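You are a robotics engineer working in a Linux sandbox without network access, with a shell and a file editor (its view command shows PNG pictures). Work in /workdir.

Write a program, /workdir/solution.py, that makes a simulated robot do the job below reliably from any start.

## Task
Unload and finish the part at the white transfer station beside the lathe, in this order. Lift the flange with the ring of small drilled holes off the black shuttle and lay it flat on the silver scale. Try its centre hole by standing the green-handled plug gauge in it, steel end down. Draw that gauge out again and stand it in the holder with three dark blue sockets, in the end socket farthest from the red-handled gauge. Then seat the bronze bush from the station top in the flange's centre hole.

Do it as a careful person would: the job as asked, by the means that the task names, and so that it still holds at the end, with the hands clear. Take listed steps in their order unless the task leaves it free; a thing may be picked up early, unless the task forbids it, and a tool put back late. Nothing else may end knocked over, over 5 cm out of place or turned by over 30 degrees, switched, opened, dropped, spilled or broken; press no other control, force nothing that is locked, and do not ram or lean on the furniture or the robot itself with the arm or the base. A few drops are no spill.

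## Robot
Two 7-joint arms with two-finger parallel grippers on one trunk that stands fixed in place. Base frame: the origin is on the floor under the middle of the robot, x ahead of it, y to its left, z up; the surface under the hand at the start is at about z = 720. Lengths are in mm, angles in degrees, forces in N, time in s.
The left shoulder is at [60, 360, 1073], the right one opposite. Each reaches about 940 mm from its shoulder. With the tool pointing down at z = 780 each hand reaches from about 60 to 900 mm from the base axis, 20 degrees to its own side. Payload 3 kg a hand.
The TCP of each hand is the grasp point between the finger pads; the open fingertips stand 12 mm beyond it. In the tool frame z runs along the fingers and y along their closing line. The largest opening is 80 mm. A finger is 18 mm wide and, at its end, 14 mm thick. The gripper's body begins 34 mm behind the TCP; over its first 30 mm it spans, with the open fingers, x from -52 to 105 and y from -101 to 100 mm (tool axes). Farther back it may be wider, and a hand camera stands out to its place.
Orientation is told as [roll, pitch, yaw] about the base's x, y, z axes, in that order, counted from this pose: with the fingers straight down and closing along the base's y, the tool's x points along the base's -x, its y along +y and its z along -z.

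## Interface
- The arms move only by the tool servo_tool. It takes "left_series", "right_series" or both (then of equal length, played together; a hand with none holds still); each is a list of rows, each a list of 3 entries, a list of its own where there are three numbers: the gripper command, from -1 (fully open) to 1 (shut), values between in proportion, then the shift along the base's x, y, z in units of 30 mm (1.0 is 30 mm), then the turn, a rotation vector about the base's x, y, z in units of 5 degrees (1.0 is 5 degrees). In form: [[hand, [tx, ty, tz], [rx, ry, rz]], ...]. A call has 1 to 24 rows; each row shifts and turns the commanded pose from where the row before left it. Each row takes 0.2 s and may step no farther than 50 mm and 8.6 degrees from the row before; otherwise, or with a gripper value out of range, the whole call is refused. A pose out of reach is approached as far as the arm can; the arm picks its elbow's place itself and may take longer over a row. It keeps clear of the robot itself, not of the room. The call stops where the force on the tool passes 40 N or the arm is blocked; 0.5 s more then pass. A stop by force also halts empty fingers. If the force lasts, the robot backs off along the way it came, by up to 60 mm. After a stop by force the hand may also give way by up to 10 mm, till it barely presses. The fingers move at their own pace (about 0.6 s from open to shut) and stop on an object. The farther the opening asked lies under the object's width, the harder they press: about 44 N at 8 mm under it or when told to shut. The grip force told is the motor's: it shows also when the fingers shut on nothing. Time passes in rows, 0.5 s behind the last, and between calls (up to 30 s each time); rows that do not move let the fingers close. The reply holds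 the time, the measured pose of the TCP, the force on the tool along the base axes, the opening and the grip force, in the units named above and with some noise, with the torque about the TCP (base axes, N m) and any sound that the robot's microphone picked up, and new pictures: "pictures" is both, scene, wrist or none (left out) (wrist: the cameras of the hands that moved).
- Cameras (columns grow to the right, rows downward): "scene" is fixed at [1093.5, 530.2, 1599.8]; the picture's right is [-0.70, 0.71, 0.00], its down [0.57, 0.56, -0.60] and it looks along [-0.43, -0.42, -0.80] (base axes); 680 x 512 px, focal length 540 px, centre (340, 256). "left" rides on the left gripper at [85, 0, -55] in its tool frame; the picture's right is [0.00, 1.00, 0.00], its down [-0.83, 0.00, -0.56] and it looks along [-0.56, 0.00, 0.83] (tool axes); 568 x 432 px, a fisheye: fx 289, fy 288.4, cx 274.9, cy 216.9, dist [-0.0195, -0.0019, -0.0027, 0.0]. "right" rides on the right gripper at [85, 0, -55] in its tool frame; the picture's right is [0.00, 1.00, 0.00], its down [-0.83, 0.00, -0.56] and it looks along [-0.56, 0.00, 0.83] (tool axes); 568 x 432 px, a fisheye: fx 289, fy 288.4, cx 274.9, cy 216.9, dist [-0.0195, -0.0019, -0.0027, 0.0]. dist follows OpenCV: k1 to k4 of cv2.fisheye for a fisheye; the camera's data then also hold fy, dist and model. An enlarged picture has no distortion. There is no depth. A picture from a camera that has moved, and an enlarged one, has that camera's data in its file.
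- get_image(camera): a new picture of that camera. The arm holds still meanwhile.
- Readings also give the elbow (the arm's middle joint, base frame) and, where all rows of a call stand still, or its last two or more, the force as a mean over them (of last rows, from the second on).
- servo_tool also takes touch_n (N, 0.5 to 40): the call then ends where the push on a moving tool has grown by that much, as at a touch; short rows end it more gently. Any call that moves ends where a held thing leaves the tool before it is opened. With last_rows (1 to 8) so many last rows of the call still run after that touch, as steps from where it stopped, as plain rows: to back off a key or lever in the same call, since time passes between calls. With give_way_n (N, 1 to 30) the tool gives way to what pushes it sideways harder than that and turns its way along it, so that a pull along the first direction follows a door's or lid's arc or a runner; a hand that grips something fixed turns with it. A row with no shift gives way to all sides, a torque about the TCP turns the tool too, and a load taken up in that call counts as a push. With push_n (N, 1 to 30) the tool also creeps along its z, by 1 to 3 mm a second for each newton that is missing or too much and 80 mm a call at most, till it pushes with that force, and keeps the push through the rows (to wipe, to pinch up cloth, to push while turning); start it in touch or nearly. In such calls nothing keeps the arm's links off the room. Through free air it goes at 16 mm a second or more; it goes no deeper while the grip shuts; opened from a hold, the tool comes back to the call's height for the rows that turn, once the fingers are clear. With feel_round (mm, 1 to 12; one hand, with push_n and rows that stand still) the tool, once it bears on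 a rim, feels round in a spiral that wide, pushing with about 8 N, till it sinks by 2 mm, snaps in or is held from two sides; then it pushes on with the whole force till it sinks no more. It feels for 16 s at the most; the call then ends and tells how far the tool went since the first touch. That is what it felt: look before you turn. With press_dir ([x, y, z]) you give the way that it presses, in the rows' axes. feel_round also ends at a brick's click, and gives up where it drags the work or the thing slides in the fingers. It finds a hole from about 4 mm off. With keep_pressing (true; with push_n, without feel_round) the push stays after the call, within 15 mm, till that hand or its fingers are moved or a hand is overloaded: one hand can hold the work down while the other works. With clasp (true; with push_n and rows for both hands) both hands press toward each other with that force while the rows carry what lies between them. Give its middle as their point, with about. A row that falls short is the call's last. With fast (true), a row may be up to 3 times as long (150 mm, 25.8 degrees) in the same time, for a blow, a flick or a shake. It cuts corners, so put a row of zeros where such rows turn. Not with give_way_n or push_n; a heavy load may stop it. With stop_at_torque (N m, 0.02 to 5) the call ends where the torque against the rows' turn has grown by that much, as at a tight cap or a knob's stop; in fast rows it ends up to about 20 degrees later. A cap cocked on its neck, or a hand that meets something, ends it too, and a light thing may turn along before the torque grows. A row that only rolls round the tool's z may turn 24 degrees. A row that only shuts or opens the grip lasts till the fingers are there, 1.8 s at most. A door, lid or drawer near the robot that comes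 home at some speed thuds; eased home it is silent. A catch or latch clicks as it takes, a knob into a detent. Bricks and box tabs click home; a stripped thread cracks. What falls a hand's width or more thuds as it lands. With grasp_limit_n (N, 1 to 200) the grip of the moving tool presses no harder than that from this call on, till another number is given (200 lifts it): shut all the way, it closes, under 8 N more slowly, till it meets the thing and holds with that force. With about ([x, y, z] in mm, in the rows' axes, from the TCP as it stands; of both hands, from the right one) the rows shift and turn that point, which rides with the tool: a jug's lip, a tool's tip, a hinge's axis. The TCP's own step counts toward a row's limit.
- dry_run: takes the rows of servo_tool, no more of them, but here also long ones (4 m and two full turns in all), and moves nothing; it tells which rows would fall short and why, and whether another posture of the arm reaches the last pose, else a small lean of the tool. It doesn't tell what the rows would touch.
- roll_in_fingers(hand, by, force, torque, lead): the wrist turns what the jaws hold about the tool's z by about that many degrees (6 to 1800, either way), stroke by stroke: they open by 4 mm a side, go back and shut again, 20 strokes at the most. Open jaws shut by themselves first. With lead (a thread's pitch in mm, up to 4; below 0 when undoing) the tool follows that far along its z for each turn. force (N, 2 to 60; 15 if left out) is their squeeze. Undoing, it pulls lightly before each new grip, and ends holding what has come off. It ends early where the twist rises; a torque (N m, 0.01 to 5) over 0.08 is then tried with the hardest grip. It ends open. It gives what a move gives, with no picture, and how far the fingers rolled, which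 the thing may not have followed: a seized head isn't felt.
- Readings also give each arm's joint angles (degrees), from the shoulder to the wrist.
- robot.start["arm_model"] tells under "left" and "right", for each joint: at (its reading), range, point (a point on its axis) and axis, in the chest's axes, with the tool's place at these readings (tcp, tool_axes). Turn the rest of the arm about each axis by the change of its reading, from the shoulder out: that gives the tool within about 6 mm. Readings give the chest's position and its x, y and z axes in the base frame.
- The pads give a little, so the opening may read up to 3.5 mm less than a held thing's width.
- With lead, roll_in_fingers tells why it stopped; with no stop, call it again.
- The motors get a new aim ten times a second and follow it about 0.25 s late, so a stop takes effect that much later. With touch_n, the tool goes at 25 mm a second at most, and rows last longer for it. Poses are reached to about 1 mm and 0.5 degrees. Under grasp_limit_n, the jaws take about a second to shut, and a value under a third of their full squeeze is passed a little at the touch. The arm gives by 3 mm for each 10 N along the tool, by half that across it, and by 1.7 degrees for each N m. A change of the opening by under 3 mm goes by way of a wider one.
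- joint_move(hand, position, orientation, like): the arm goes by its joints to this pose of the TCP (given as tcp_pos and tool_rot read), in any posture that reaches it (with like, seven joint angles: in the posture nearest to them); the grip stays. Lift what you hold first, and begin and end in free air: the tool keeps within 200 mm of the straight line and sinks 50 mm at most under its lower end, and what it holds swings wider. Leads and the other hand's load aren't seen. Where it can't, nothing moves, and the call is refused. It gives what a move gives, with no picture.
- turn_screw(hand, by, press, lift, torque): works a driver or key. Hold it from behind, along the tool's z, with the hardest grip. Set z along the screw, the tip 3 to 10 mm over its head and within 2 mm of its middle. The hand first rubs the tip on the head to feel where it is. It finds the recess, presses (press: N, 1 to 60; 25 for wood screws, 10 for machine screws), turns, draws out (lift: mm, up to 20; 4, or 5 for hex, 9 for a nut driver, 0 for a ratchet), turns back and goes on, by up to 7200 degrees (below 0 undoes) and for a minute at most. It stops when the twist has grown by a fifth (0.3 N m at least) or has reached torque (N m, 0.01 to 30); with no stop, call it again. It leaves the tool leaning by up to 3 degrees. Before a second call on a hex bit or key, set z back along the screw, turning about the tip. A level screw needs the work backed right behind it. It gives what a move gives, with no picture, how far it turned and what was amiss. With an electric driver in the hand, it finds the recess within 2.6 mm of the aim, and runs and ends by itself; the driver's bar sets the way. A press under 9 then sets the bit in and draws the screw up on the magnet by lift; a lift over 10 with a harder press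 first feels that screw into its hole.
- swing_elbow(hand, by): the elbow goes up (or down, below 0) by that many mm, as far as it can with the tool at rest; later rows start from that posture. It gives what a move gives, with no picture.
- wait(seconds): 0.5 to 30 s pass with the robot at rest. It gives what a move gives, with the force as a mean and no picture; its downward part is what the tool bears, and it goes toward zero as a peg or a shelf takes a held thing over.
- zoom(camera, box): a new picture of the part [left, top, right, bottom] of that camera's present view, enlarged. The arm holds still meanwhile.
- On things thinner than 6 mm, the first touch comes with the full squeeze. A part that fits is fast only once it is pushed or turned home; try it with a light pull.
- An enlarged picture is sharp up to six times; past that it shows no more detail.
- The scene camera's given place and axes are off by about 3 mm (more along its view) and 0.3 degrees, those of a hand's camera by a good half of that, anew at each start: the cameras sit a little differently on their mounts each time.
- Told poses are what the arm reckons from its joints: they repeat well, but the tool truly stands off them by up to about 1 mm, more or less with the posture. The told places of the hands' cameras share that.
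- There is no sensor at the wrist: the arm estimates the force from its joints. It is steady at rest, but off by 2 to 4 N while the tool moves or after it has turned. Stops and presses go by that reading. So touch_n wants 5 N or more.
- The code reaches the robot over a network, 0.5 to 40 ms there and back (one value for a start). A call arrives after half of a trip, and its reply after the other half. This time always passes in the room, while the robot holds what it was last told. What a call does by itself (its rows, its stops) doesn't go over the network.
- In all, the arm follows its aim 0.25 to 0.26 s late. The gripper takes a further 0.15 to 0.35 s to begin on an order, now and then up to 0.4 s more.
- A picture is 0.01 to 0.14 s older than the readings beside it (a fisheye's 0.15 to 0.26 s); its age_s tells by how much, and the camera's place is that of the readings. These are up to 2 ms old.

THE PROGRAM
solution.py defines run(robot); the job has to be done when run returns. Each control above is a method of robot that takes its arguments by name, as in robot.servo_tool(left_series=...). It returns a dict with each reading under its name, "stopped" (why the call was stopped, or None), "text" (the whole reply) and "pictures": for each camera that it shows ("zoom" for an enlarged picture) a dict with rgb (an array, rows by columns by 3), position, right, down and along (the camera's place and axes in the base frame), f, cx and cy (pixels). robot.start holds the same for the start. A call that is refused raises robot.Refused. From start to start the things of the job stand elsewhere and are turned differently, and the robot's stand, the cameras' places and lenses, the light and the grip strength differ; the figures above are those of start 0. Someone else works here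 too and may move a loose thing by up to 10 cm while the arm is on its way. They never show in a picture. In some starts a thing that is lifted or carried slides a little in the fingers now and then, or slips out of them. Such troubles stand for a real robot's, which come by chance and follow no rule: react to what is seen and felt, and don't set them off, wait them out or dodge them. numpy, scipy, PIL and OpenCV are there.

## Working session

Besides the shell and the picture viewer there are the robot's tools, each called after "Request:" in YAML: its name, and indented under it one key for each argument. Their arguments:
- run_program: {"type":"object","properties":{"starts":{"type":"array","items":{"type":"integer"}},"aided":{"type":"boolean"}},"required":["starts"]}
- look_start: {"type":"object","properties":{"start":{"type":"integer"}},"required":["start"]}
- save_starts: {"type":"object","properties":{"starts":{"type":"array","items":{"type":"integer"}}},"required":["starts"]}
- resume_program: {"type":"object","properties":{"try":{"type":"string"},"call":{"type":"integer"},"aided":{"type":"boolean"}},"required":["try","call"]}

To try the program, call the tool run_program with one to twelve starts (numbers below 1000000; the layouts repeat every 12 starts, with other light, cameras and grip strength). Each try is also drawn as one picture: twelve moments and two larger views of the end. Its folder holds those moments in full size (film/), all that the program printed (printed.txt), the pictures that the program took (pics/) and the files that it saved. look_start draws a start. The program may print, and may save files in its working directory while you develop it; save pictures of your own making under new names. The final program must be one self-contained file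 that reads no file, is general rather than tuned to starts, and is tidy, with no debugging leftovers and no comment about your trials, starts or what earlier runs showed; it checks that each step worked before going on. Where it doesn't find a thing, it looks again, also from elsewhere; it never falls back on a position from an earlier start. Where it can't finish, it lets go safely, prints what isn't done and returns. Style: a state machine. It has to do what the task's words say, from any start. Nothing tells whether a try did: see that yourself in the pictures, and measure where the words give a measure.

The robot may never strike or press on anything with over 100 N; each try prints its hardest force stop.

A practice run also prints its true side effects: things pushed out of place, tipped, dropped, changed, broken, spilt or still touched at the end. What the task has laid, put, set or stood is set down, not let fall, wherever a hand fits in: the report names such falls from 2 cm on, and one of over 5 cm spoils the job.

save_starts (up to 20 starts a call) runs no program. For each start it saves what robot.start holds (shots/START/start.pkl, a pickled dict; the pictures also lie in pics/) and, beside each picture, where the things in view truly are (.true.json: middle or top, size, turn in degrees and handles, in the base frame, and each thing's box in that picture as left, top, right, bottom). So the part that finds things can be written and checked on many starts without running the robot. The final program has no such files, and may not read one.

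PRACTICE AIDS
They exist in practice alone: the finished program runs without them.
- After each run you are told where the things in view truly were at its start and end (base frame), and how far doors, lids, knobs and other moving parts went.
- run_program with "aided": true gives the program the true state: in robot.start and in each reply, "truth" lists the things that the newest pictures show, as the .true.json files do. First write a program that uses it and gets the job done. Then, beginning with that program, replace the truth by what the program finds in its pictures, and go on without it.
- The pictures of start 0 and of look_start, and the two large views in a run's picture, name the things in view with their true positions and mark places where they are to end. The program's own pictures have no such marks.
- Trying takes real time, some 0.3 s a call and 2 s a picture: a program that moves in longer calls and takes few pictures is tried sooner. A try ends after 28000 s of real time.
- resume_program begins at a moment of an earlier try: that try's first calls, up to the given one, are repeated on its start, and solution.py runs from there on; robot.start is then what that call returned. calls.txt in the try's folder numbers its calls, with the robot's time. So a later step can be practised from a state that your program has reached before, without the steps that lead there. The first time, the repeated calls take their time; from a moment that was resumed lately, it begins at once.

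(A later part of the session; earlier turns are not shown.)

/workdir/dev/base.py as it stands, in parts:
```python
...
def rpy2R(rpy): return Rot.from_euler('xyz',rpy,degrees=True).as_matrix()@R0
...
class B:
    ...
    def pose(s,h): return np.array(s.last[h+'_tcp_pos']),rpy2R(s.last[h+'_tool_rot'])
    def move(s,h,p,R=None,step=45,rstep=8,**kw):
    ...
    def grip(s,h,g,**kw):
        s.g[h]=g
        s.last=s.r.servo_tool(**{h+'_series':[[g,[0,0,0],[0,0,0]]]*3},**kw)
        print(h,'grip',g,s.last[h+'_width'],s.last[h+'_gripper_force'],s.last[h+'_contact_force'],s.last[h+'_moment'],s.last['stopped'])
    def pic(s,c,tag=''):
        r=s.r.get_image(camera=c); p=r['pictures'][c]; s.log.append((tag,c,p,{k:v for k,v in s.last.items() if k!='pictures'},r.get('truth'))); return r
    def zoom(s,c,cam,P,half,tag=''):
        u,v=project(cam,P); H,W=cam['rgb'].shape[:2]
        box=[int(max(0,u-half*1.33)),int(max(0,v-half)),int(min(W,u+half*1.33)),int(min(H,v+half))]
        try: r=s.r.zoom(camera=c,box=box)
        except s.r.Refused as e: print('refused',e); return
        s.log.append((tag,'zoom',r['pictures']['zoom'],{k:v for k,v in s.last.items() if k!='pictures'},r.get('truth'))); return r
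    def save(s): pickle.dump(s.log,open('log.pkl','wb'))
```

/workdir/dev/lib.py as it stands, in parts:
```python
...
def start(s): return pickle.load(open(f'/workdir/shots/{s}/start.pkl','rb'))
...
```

```bash
cd /workdir; cat dev/base.py; cat dev/t8.py; cat dev/geo.py; cat dev/tab.py; cat dev/mont.py; cat dev/t5.py; cat solution.py | tail -80
```

```text
import numpy as np, cv2, pickle, time
from scipy.spatial.transform import Rotation as Rot
R0=np.diag([-1.,1.,-1.])
def rpy2R(rpy): return Rot.from_euler('xyz',rpy,degrees=True).as_matrix()@R0
def R2rpy(R): return Rot.from_matrix(R@R0.T).as_euler('xyz',degrees=True)
def project(c,P):
    P=np.asarray(P,float)-c['position']
    x,y,z=P@c['right'],P@c['down'],P@c['along']
    if c.get('model')=='fisheye':
        r=np.hypot(x,y)+1e-9; th=np.arctan2(r,z); k=c['dist']
        td=th*(1+k[0]*th**2+k[1]*th**4+k[2]*th**6+k[3]*th**8)
        return np.stack([c['cx']+c['f']*td*x/r,c['cy']+c['fy']*td*y/r],-1)
    return np.stack([c['cx']+c['f']*x/z,c['cy']+c.get('fy',c['f'])*y/z],-1)
class B:
    def __init__(s,robot): s.r=robot; s.last=robot.start; s.g={'left':-1,'right':-1}; s.log=[]; s.cmd={h:s.pose(h) for h in s.g}
    def pose(s,h): return np.array(s.last[h+'_tcp_pos']),rpy2R(s.last[h+'_tool_rot'])
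    def move(s,h,p,R=None,step=45,rstep=8,**kw):
        p0,Ra=s.cmd[h]
        if R is None: R=Ra
        d=np.asarray(p,float)-p0; rv=Rot.from_matrix(R@Ra.T).as_rotvec(degrees=True)
        n=int(max(1,np.ceil(np.linalg.norm(d)/step),np.ceil(np.linalg.norm(rv)/rstep)))
        rows=[[s.g[h],list(d/n/30),list(rv/n/5)]]*n
        for i in range(0,n,24):
            s.last=s.r.servo_tool(**{h+'_series':rows[i:i+24]},**kw)
            if s.last['stopped']: break
        s.cmd[h]=s.pose(h) if s.last['stopped'] else (np.array(p,float),R)
        print(h,'move',np.round(p),'->',s.last[h+'_tcp_pos'],s.last[h+'_tool_rot'],'F',s.last[h+'_contact_force'],'M',s.last[h+'_moment'],'w',s.last[h+'_width'],(s.last['stopped'] or '')[:90])
        return s.last
    def grip(s,h,g,**kw):
        s.g[h]=g
        s.last=s.r.servo_tool(**{h+'_series':[[g,[0,0,0],[0,0,0]]]*3},**kw)
        print(h,'grip',g,s.last[h+'_width'],s.last[h+'_gripper_force'],s.last[h+'_contact_force'],s.last[h+'_moment'],s.last['stopped'])
    def pic(s,c,tag=''):
        r=s.r.get_image(camera=c); p=r['pictures'][c]; s.log.append((tag,c,p,{k:v for k,v in s.last.items() if k!='pictures'},r.get('truth'))); return r
    def zoom(s,c,cam,P,half,tag=''):
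        u,v=project(cam,P); H,W=cam['rgb'].shape[:2]
        box=[int(max(0,u-half*1.33)),int(max(0,v-half)),int(min(W,u+half*1.33)),int(min(H,v+half))]
        try: r=s.r.zoom(camera=c,box=box)
        except s.r.Refused as e: print('refused',e); return
        s.log.append((tag,'zoom',r['pictures']['zoom'],{k:v for k,v in s.last.items() if k!='pictures'},r.get('truth'))); return r
    def save(s): pickle.dump(s.log,open('log.pkl','wb'))
from lib import *
Shape=namedtuple('Shape','outline core channels slack')
BR=np.full((3,1),1/3)
def mk(x1,y1,z0,z1,y2,x2):
    def o(eye):
        L=[]
        for s in(-1,1):
            L+=[edge((x1,s*y1,z0+1),(x1,s*y1,z1-1),-s,14),edge((x2+1,s*y2,z0),(x1-1,s*y2,z0),-s,10),edge((x1,s*(y1-5),z1),(x1,s*(y1+3),z1),0,8)]
        return np.vstack(L)
    return Shape(o,[],BR,0.3)
sh=mk(8.7,46.7,-5.8,9.5,45.3,-8.7)
ims=[];D=[];RS=[]
for s in range(20):
    d=start(s)
    for h in ['left','right']:
        c=d['pictures'][h]; v=View(c,c['position']); T=frame_of(d[h+'_tcp_pos']+d[h+'_tool_rot'])
        f=max((fit_shape([v],sh,T@frame([k*0.83,0,k*0.56]),[3,3,3,0,0,0],4) for k in(-2,0,2)),key=lambda f:f.score); e=(v.eye-origin_of(f.frame))@T[:3,:3]; D.append(e)
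        print(s,h,e,round(f.score,2)); ims.append(draw(v,[(sh,f.frame)],3)); RS.append(match_edges(v,sh,f.frame,0.8).misses)
print(np.mean(D,0),np.std(D,0)); print(np.median(RS,0))
mont(ims[:10],'a.png',2,990,240)
L=pickle.load(open('/workdir/runs/006_start9/log.pkl','rb'))
for _,cam,c,rd,_ in L:
    if cam=='left':
        T=frame_of(rd['left_tcp_pos']+rd['left_tool_rot']); print(rd['left_tcp_pos'],rd['left_tool_rot'],(c['position']-origin_of(T))@T[:3,:3], c['position']-carry_points(T,np.array([[85,0,-55]]))[0])
import sys; sys.path.insert(0,'/workdir/dev')
from base import *
from tab import truth
from mont import mont
import json
def loadpic(path):
    c=json.load(open(path.replace('.png','.json')))
    c={k:(np.array(v) if isinstance(v,list) else v) for k,v in c.items()}
    c['rgb']=cv2.imread(path)[:,:,::-1].copy(); return c
def ray(c,uv):
    uv=np.asarray(uv,float); x=(uv[...,0]-c['cx'])/c['f']; y=(uv[...,1]-c['cy'])/c.get('fy',c['f'])
    if c.get('model')=='fisheye':
        td=np.hypot(x,y)+1e-12; th=td.copy(); k=c['dist']
        for _ in range(10): th=td/(1+k[0]*th**2+k[1]*th**4+k[2]*th**6+k[3]*th**8)
        x,y,z=np.sin(th)*x/td,np.sin(th)*y/td,np.cos(th)
    else: z=np.ones_like(x)
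    d=x[...,None]*c['right']+y[...,None]*c['down']+z[...,None]*c['along']
    return d/np.linalg.norm(d,axis=-1,keepdims=True)
def onplane(c,uv,p,n=(0,0,1)):
    n=np.array(n,float); p=np.array([0,0,p]) if np.isscalar(p) else np.array(p)
    d=ray(c,uv); t=((p-c['position'])@n)/(d@n); return c['position']+t[...,None]*d
def tri(obs):
    A=np.zeros((3,3));b=np.zeros(3)
    for c,uv in obs:
        d=ray(c,uv);M=np.eye(3)-np.outer(d,d);A+=M;b+=M@c['position']
    P=np.linalg.solve(A,b); return P.round(1),[np.round(project(c,P)-uv,1) for c,uv in obs]
def circ(c,n,r,N=90):
    n=np.array(n,float);n/=np.linalg.norm(n);a=np.cross(n,[1,0.01,0]);a/=np.linalg.norm(a);b=np.cross(n,a)
    t=np.linspace(0,2*np.pi,N,endpoint=False)[:,None]; return np.array(c)+r*(np.cos(t)*a+np.sin(t)*b)
def big(c,s=2,g=0.7):
    im=cv2.resize(c['rgb'][:,:,::-1],None,fx=s,fy=s,interpolation=cv2.INTER_CUBIC); return (255*(im/255.)**g).astype(np.uint8)
def dots(im,c,P,s=2,col=(0,255,0)):
    for u,v in project(c,P): 
        if abs(u)<5000 and abs(v)<5000: cv2.circle(im,(int((u*s)*8),int((v*s)*8)),8,col,-1,cv2.LINE_AA,3)
def station_cam(c,s):
    T=truth(s); f=T['drilled flange']; a=np.radians(f['yaw']+90); R=Rot.from_rotvec([0,0,a]).as_matrix()
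    o=np.array(f['centre'])+R@[0,1,0]; o[2]=0
    c=dict(c); c['position']=R.T@(c['position']-o)
    for k in['right','down','along']: c[k]=R.T@c[k]
    return c
import pickle, json, sys, numpy as np
def truth(s):
    T={}
    for c in ['scene','left','right']:
        for t in json.load(open(f'/workdir/shots/{s}/pics/000_{c}.true.json'))['things']:
            T[t['name']]=t
    return T
if __name__=='__main__':
    names=set()
    for s in range(20): names|=set(truth(s))
    for n in sorted(names):
        print(n)
        for s in range(20):
            t=truth(s).get(n)
            if t: print('  ',s,{k:v for k,v in t.items() if k not in('name','box')})
import sys, cv2, numpy as np
def mont(files,out,cols=3,W=660,H=500):
    ims=[]
    for f in files:
        im=cv2.imread(f) if isinstance(f,str) else f
        s=min(W/im.shape[1],H/im.shape[0]); im=cv2.resize(im,None,fx=s,fy=s,interpolation=cv2.INTER_AREA if s<1 else cv2.INTER_CUBIC)
        c=np.zeros((H,W,3),np.uint8); c[:min(H,im.shape[0]),:min(W,im.shape[1])]=im[:H,:W]
        if isinstance(f,str): cv2.putText(c,'/'.join(f.split('/')[-3::2]),(5,18),0,0.55,(0,255,255),1)
        ims.append(c)
    while len(ims)%cols: ims.append(np.zeros((H,W,3),np.uint8))
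    cv2.imwrite(out,np.vstack([np.hstack(ims[i:i+cols]) for i in range(0,len(ims),cols)]))
if __name__=='__main__':
    cols=int(sys.argv[2]); W=min(760,1980//cols)
    mont(sys.argv[3:],sys.argv[1],cols,W,int(W*0.76))
from geo import *
C=[station_cam(loadpic('/workdir/runs/'+f+'.png'),s) for f,s in [('006_start9/pics/068_left',9),('006_start9/pics/025_left',9),('006_start9/pics/021_left',9),('004_start0/pics/006_left',0)]]
def T(name,*pts):
    obs=[]
    for u,v in pts:
        i=(u>990)+2*(v>753); obs.append((C[i],np.array([u%990,v%753])/1.743))
    print(name,*tri(obs))
T('plate top post end',(472,122),(1075,1222))
T('plate top far',(678,57),(1023,1178))
T('plate bot post',(478,195),(1141,1127),(1818,72))
T('plate bot far',(585,158),(1093,1095))
T('base corner',(566,409),(1677,148),(1202,1029))
T('base corner2',(1408,336),(1345,836))
T('socket top',(1429,430),(1243,297))
ims=[]
def ortho(c,z,x0,x1,y0,y1,k):
    X,Y=np.meshgrid(np.arange(x0,x1,1/k),np.arange(y1,y0,-1/k)); P=np.stack([X,Y,X*0+z],-1)
    uv=project(c,P).astype(np.float32)-0.5
    im=cv2.remap(c['rgb'][:,:,::-1],uv[...,0],uv[...,1],cv2.INTER_CUBIC); im=(255*(im/255.)**0.6).astype(np.uint8)
    st=20 if k<6 else 10
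    for x in range(x0,x1,st):
        for y in range(y0,y1+1,st): cv2.drawMarker(im,(int((x-x0)*k),int((y1-y)*k)),(0,255,255),0,5)
        cv2.putText(im,str(x),(int((x-x0)*k)-12,im.shape[0]-5),0,0.4,(0,255,255))
    for y in range(y0,y1,st): cv2.putText(im,str(y),(0,int((y1-y)*k)+4),0,0.4,(0,255,255))
    cv2.putText(im,'z=%g'%z,(50,20),0,0.6,(0,0,255),2)
    return im
if __name__=='__main__':
    c=station_cam(loadpic('/workdir/runs/005_start9/pics/046_left.png'),9)
    ims.append(ortho(c,758,-100,120,-100,140,2.7))
    c=station_cam(loadpic('/workdir/runs/002_start8/pics/008_zoom.png'),8)
    ims.append(ortho(c,758,-100,120,-100,140,2.7))
    ims.append(ortho(C[1],744,-460,-220,-100,140,2.7))
    ims.append(ortho(C[0],744,-460,-220,-100,140,2.7))
    c=loadpic('/workdir/runs/006_start9/pics/069_zoom.png'); ims.append(ortho(c,748,573,633,-77,-17,11))
    c=station_cam(loadpic('/workdir/runs/006_start9/pics/059_left.png'),9); ims.append(ortho(c,753,-560,-400,-200,-20,3.6))
    mont(ims,'a.png',3,660,660)
    sc=robot.start['pictures']['scene']
    F=np.array([770.8,346.1,798]); a=T['drilled flange']['yaw']+90
    Rs=Rot.from_euler('z',a,degrees=True).as_matrix()
    Rt=Rs@Rot.from_euler('x',-15,degrees=True).as_matrix()@Rs.T
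    n=Rt[:,2]
    h='left'
    def look(name='drilled flange',z=None,half=70,scene=False):
        r=b.pic(h)
        for t in r['truth']: T[t['name']]=t
        if z is not None: b.zoom(h,r['pictures'][h],z,half)
        if scene:
            r=b.zoom('scene',sc,b.pose(h)[0],70)
            for t in r['truth']: T[t['name']]=t
        print('   ',[(t['centre'],t['tilt'],t['yaw']) for t in T.values() if t['name'] in(name,'drilled flange')])
    yaw=71
    Rg=Rt@rpy2R([0,0,yaw])
    rad=Rg[:,1]
    def pose(r,z,tilt):
        R=Rot.from_rotvec(np.cross(rad,n)*np.radians(tilt)).as_matrix()@Rg
        tip=F+rad*r+n*z
        return tip-R@[0,-40,12],R
    print(robot.dry_run(left_series=[[-1,[5,0,-3],[0,0,0]],[-1,[15,0,0],[0,0,0]]]))
    b.move('right',[420,-480,1080],rpy2R([0,0,0]))
    b.move(h,*pose(11.5,100,0))
    b.move(h,*pose(11.5,22,0))
    look()
    b.move(h,*pose(11.5,-8,0),step=2,rstep=1,touch_n=6)
    b.grip(h,1)
    p=b.pose(h)[0]
    b.move(h,p+[0,0,25],Rg,step=5)
    R=rpy2R([0,0,yaw])
    b.move(h,p+[0,0,50],R,step=5,rstep=2)
    S=np.array(T['parts scale']['centre'])
    q=S+R[:,1]*51; q[2]=p[2]+50
    b.move(h,q,R,step=20)
    q[2]=738+8+12+15
    b.move(h,q,R,step=15)
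    look()
    q[2]-=20
    b.move(h,q,R,step=2,touch_n=8)
    b.grip(h,-1)
    q[2]+=50
    b.move(h,q,R,step=3)
    q[2]=980
    b.move(h,q,R)
    look()
    Z=np.array([0,0,1.])
    g='green plug gauge'
    R=rpy2R([0,20,-170])
    b.move(h,[600,150,1000],rpy2R([0,0,-50]))
    G=np.array(T[g]['centre']); G[2]=812
    b.move(h,G+Z*180,R); look(g)
    G=np.array(T[g]['centre']); G[2]=812
    b.move(h,G+Z*50,R); look(g,G-Z*30,80)
    b.move(h,G,R,step=10)
    look(g,G-Z*30,110)
    b.grip(h,1); look(g,G-Z*30,110)
    b.move(h,G+Z*100,R,step=15); look(g)
    R=rpy2R([0,20,-199])
    H=np.array(T['drilled flange']['centre']); H[2]=764+92
    b.move(h,H+Z*56,R,step=25)
    b.move(h,H+Z*6,R,step=10); look(g,H-Z*85,50,True)
    b.move(h,H-Z*30,R,step=2,touch_n=6); look(g)
    b.grip(h,-0.2); look(g,H-Z*50,100,True)
    b.grip(h,1)
    b.move(h,H+Z*6,R,step=3); look(g)
    b.move(h,H+Z*56,R,step=15)
    K=np.array(T['left gauge socket']['top']); K[2]=753+92
    R=rpy2R([0,20,-180])
    b.move(h,K+Z*67,R,step=25); look(g)
    b.move(h,K+Z*8,R,step=10); look(g,K-Z*85,70)
    b.move(h,K-Z*30,R,step=2,touch_n=6)
    b.grip(h,-0.5); look(g)
    b.move(h,K+Z*120,R,step=15); look(g)
    g='bronze bush'
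    R=rpy2R([0,20,-250])
    G=np.array(T[g]['centre']); G[2]=750
    b.move(h,G+Z*220,R); look(g,G,40)
    b.pic('scene')
    b.save()
```

View /workdir/start0/pics/000_scene.png

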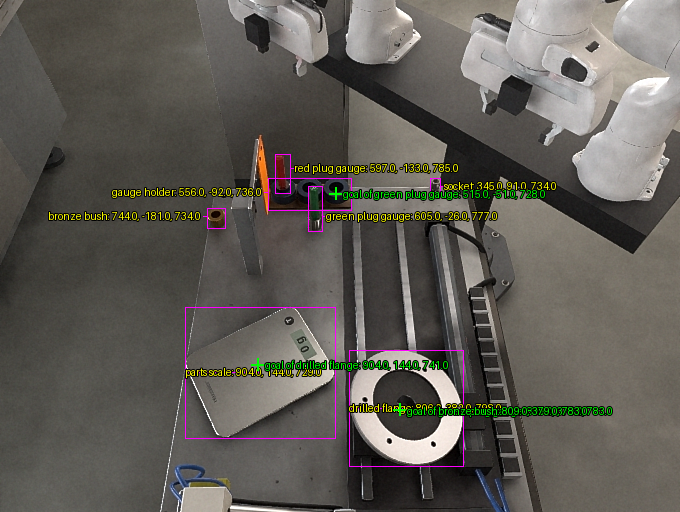

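```bash
cd /workdir; python3 dev/mont.py dev/a.png 4 $(for s in 0 1 2 3 4 5 6 7 8 9 10 11; do echo shots/$s/pics/000_scene.png; done); python3 dev/mont.py dev/b.png 4 $(for s in 0 1 3 4 5 8; do echo shots/$s/pics/000_left.png shots/$s/pics/000_right.png; done); ls runs/006_start9/pics/*.png | wc -l;  python3 dev/mont.py dev/m0.png 5 runs/006_start9/pics/*.png
```

```text
30
```

View /workdir/dev/a.png

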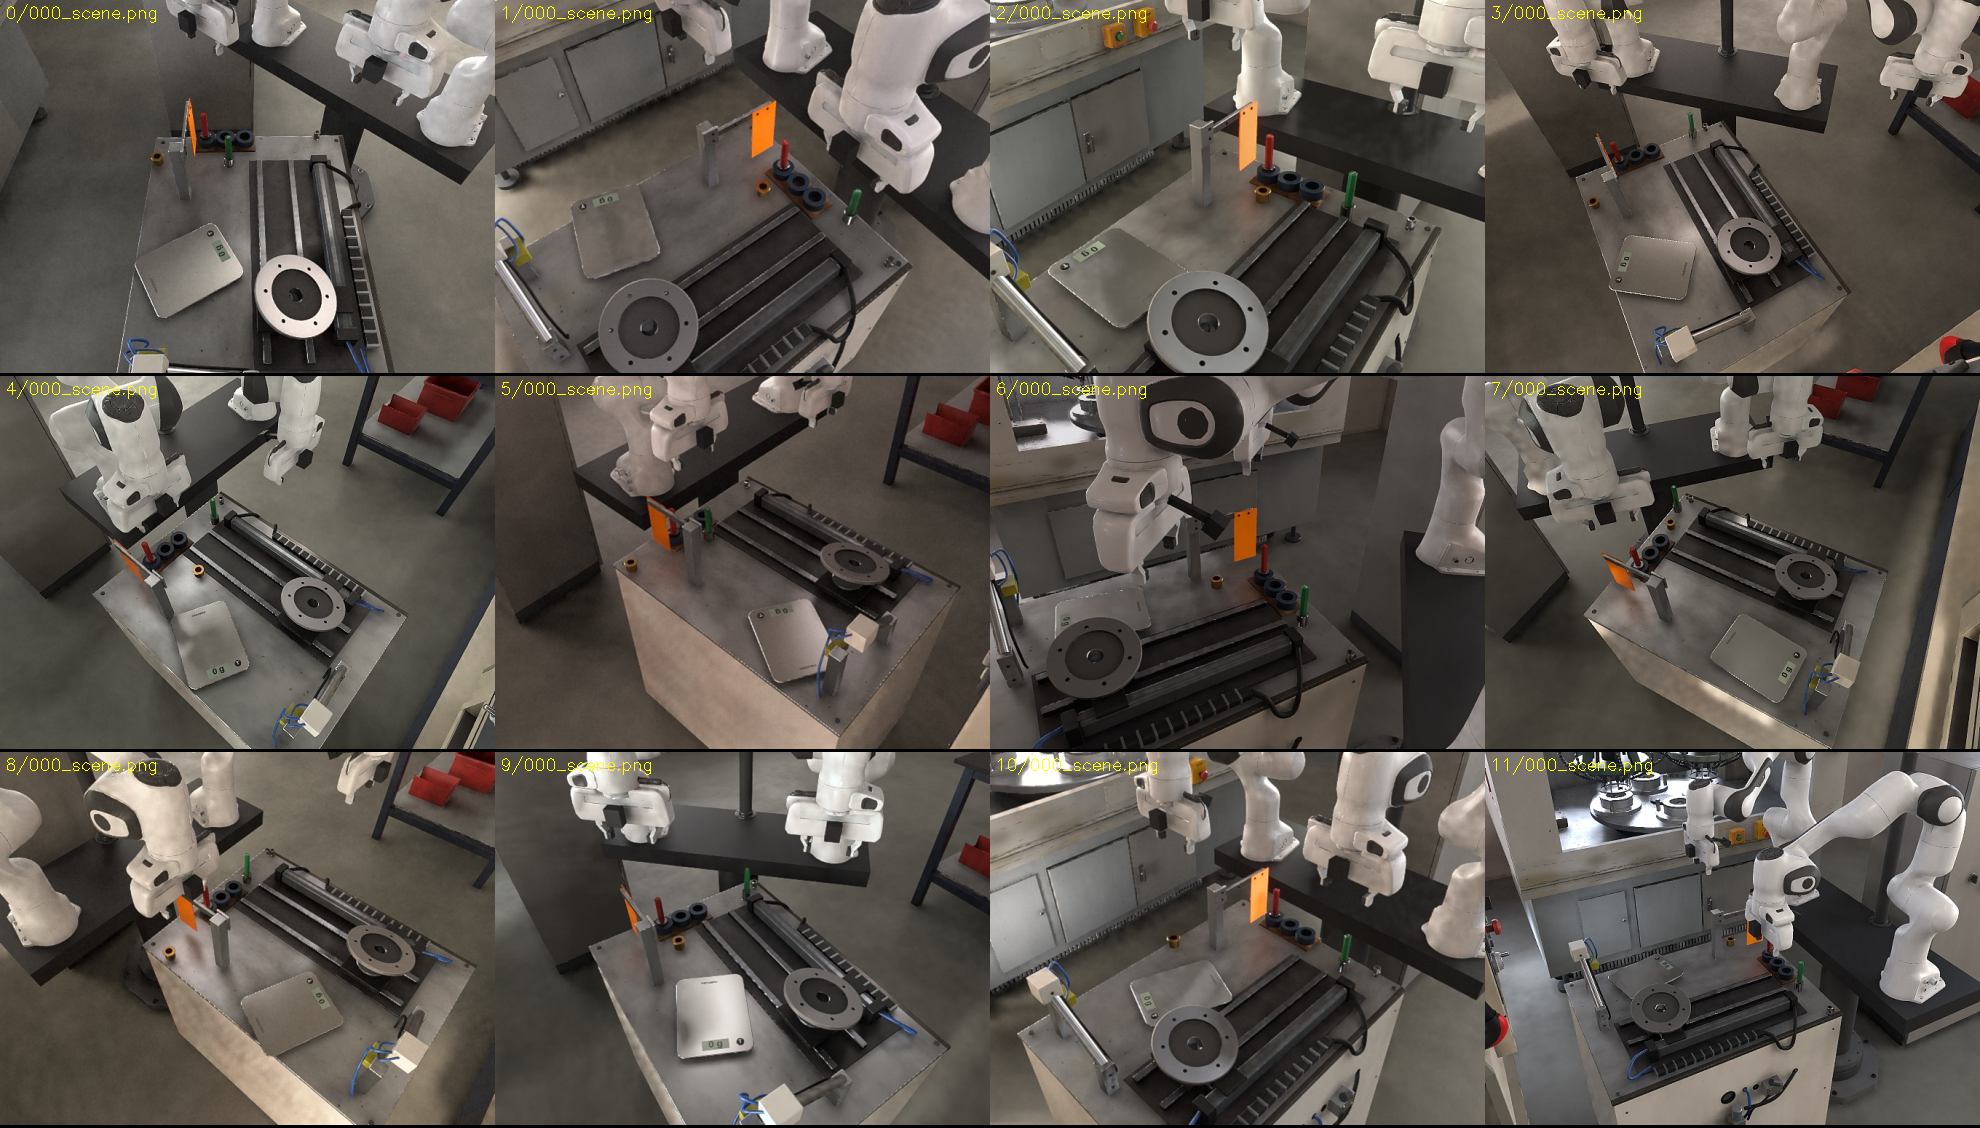

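View /workdir/dev/b.png

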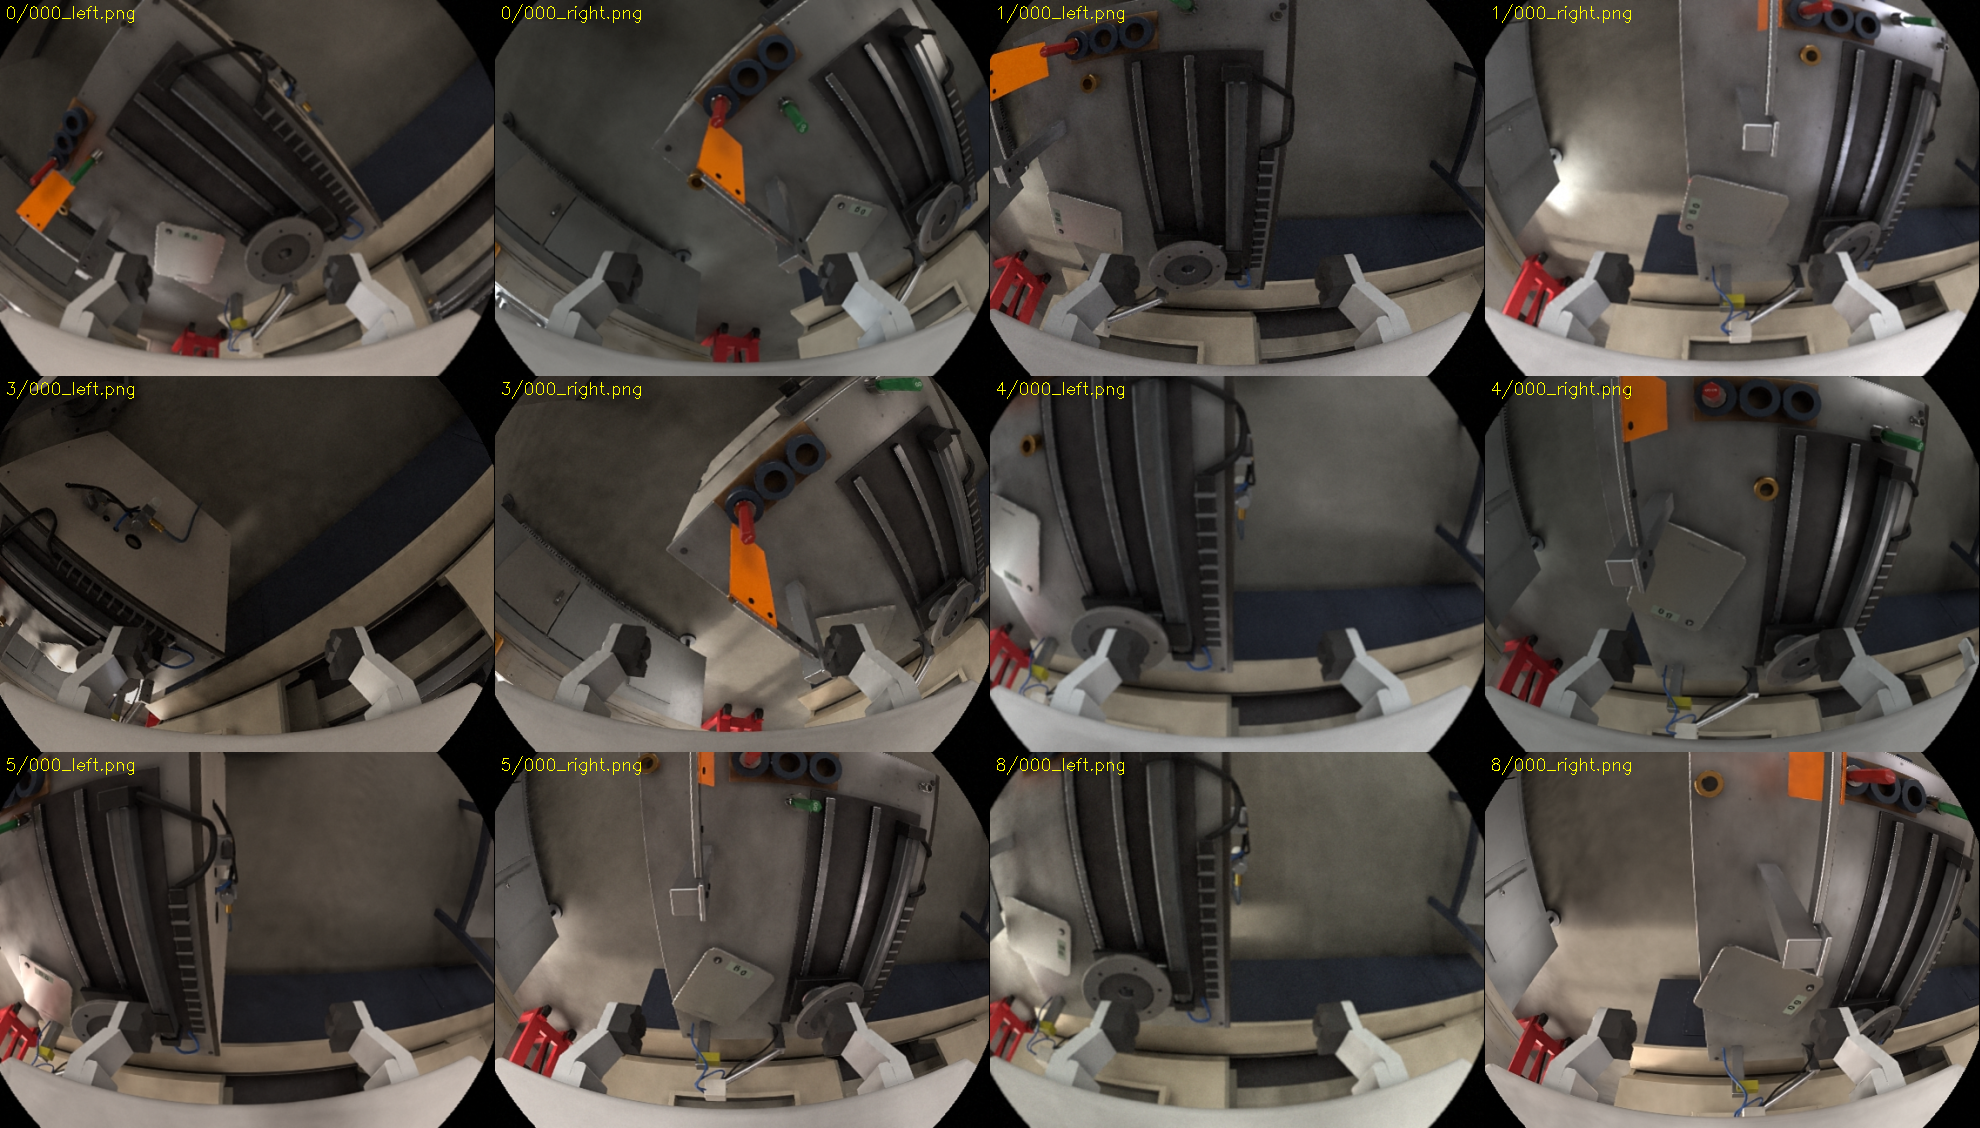

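View /workdir/dev/m0.png

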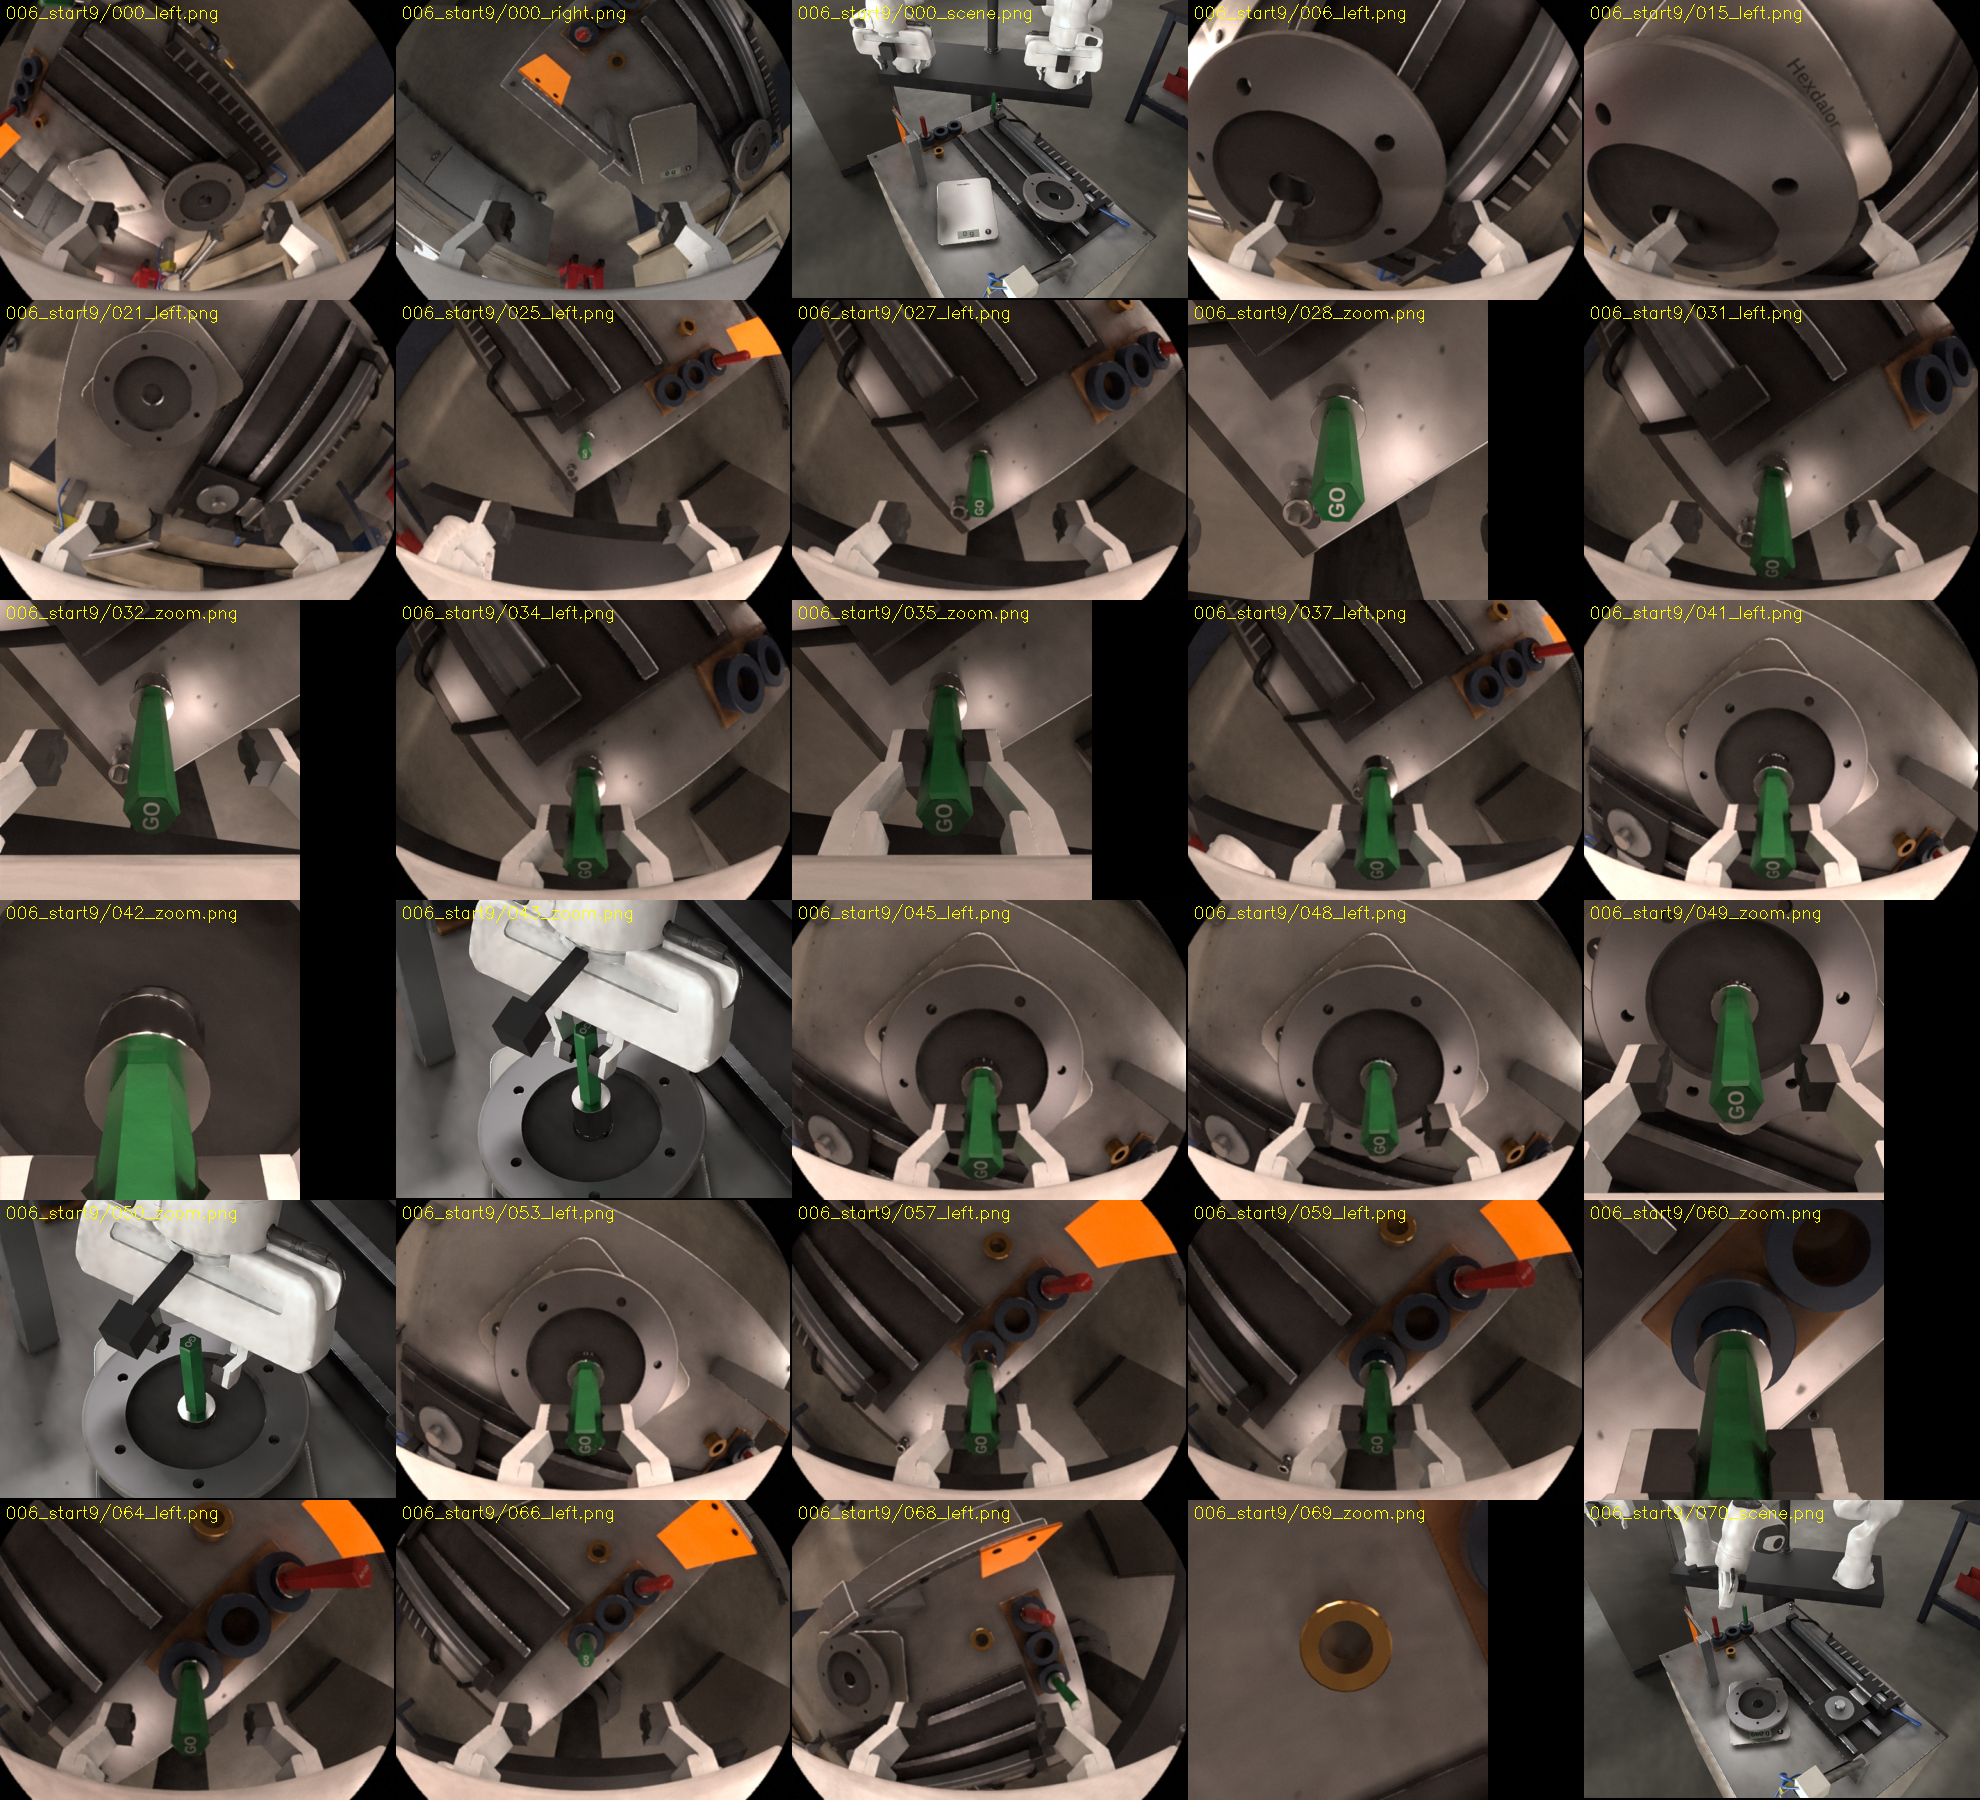

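```bash
cd /workdir; tail -8 runs/006_start9/calls.txt | cut -c1-200; tail -5 runs/006_start9/printed.txt; python3 - <<'E'
import pickle
d=pickle.load(open('shots/9/start.pkl','rb'))
import pprint; pprint.pprint(d['arm_model'],width=200)
print([k for k in d])
print(d['left_joint angles'],d['left_tcp_pos'],d['left_tool_rot'],d['left_elbow'],d['chest position'],d['chest axes'])
E
cat > dev/e1.py <<'E'
def run(robot):
    b=B.__new__(B); b.r=robot; b.last=robot.wait(seconds=0.5); b.g={'left':-0.5,'right':-1}; b.log=[]; b.cmd={h:b.pose(h) for h in b.g}
    T={}
    h='left'; Z=np.array([0,0,1.])
    sc=b.pic('scene'); 
    for t in sc['truth']: T[t['name']]=t
    sc=sc['pictures']['scene']
    def look(z=None,half=70,scene=False):
        r=b.pic(h)
        for t in r['truth']: T[t['name']]=t
        if z is not None: b.zoom(h,r['pictures'][h],z,half)
        if scene:
            r=b.zoom('scene',sc,b.pose(h)[0],45)
            for t in r['truth']: T[t['name']]=t
        print('   ',[(t['centre'],t['tilt'],t['yaw']) for t in T.values() if t['name'] in('bronze bush','drilled flange')])
    R=rpy2R([0,10,-205])
    G=np.array(T['bronze bush']['centre']); G[2]=748+3
    b.g[h]=-0.4
    b.move(h,G+Z*220,R)
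    R=rpy2R([0,10,-225+0]) 
    R=rpy2R([0,10,-135])
    b.move(h,G+Z*220,R)
    b.move(h,G+Z*40,R,step=10); look(G,70,True)
    b.move(h,G,R,step=5); 
    b.grip(h,1); look(G-Z*15,80,True)
    b.move(h,G+Z*130,R,step=10)
    H=np.array(T['drilled flange']['centre']); H[2]=764+31
    R=rpy2R([0,10,-180])
    b.move(h,H+Z*86,R,step=20)
    b.move(h,H+Z*30,R,step=10); look(H+Z*10,100,True)
    b.move(h,H+Z*5+[2,0,0],R,step=10); look(H-Z*10,100,True)
    b.move(h,H-Z*18+[2,0,0],R,step=2,touch_n=10); look(H-Z*10,100,True)
    r=robot.servo_tool(left_series=[[1,[0,0,0],[0,0,0]]]*3,push_n=12,feel_round=5,press_dir=[0,0,-1]); print(r['text']); b.last=r; b.cmd[h]=b.pose(h)
    look(H-Z*25,100,True)
    b.grip(h,-0.3); look(H-Z*25,100,True)
    b.move(h,H+Z*10,R,step=10); look(H-Z*25,100,True)
    b.save()
E
cat dev/base.py dev/e1.py > solution.py
```

```text
53 66.7 s servo_tool
54 66.7 s get_image
55 69.0 s servo_tool
56 69.0 s get_image
57 71.3 s servo_tool
58 71.3 s get_image
59 71.4 s zoom
60 71.4 s get_image
    [([811.0, 102.0, 754.0], 0, -46.0), ([467.0, -29.0, 785.0], 0, 0.0)]
left move [468. -29. 965.] -> [467.5, -28.2, 965.2] [0.2, 20.0, 179.8] F [-0.7, 0.1, -4.4] M [0.08, -0.22, -0.07] w 59.5 
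    [([811.0, 102.0, 754.0], 0, -46.0), ([467.0, -29.0, 785.0], 0, 0.0)]
left move [603. -47. 970.] -> [602.1, -47.5, 970.5] [0.2, 20.2, 109.9] F [0.6, 0.4, -2.0] M [-0.04, 0.18, -0.01] w 59.5 
    [([811.0, 102.0, 754.0], 0, -46.0), ([603.0, -47.0, 734.0], 0, -150.0)]
{'left': {'at': [1.06, -10.54, 4.05, 135.58, 0.9, 54.93, 4.55],
          'axis': [[0.0, 0.0, -1.0], [0.0185, 0.9998, 0.0], [0.1828, -0.0034, -0.9831], [0.0879, 0.996, 0.0129], [-0.8159, 0.0646, 0.5745], [0.0789, 0.9969, 0.0], [0.0, 0.0, 1.0]],
          'point': [[60.0, 360.0, 0.0], [60.0, 360.0, 0.0], [2.2, 361.1, 310.7], [83.0, 353.7, 325.7], [443.5, 323.9, 172.6], [443.5, 323.9, 172.6], [531.2, 317.0, 65.6]],
          'range': [[-164.0, 164.0], [-99.0, 99.0], [-164.0, 164.0], [6.0, 174.0], [-164.0, 164.0], [-33.0, 179.0], [-209.0, 119.0]],
          'slides': [False, False, False, False, False, False, False],
          'tcp': [531.2, 317.0, -34.4],
          'tool_axes': [[-1.0, -0.0004, 0.0], [-0.0004, 1.0, 0.0], [0.0, 0.0, -1.0]]},
 'right': {'at': [18.41, 12.96, 6.2, 100.14, -1.49, 67.04, 25.05],
           'axis': [[0.0, 0.0, 1.0], [-0.3158, 0.9488, 0.0], [0.2127, 0.0708, 0.9745], [-0.4138, 0.9101, 0.0242], [0.8339, 0.3896, -0.3909], [-0.4231, 0.9061, 0.0002], [-0.0009, -0.0001, -1.0]],
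           'point': [[60.0, -360.0, 0.0], [60.0, -360.0, 0.0], [127.2, -337.6, 308.0], [200.3, -303.9, 289.6], [550.6, -142.7, 215.4], [550.6, -142.7, 215.4], [630.2, -105.4, 108.3]],
           'range': [[-164.0, 164.0], [-99.0, 99.0], [-164.0, 164.0], [6.0, 174.0], [-164.0, 164.0], [-33.0, 179.0], [-209.0, 119.0]],
           'slides': [False, False, False, False, False, False, False],
           'tcp': [630.2, -105.5, 8.3],
           'tool_axes': [[-1.0, 0.0002, 0.0009], [0.0002, 1.0, -0.0001], [-0.0009, -0.0001, -1.0]]}}
['stopped', 'text', 'clock', 'left_tcp_pos', 'left_tool_rot', 'left_contact_force', 'left_moment', 'left_width', 'left_gripper_force', 'left_joint angles', 'left_elbow', 'right_tcp_pos', 'right_tool_rot', 'right_contact_force', 'right_moment', 'right_width', 'right_gripper_force', 'right_joint angles', 'right_elbow', 'chest position', 'chest axes', 'pictures', 'arm_model']
[1.1, -10.5, 4.1, 135.6, 0.9, 54.9, 4.5] [531.1, 317.0, 1038.8] [0.0, 0.0, 0.0] [82.9, 354.0, 1399.1] [0.1, 0.2, 1073.0] [[1.0, 0.0, 0.0], [0.0, 1.0, 0.0], [0.0, 0.0, 1.0]]
```

```bash
cd /workdir; sed -i 's/R=rpy2R(\[0,10,-135\])/R=rpy2R([0,0,-128])/; s/R=rpy2R(\[0,10,-180\])/R=rpy2R([0,0,-170])/; s/G+Z\*130/G+Z*100/' dev/e1.py; cat dev/base.py dev/e1.py > solution.py
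```

```text
(no output)
```

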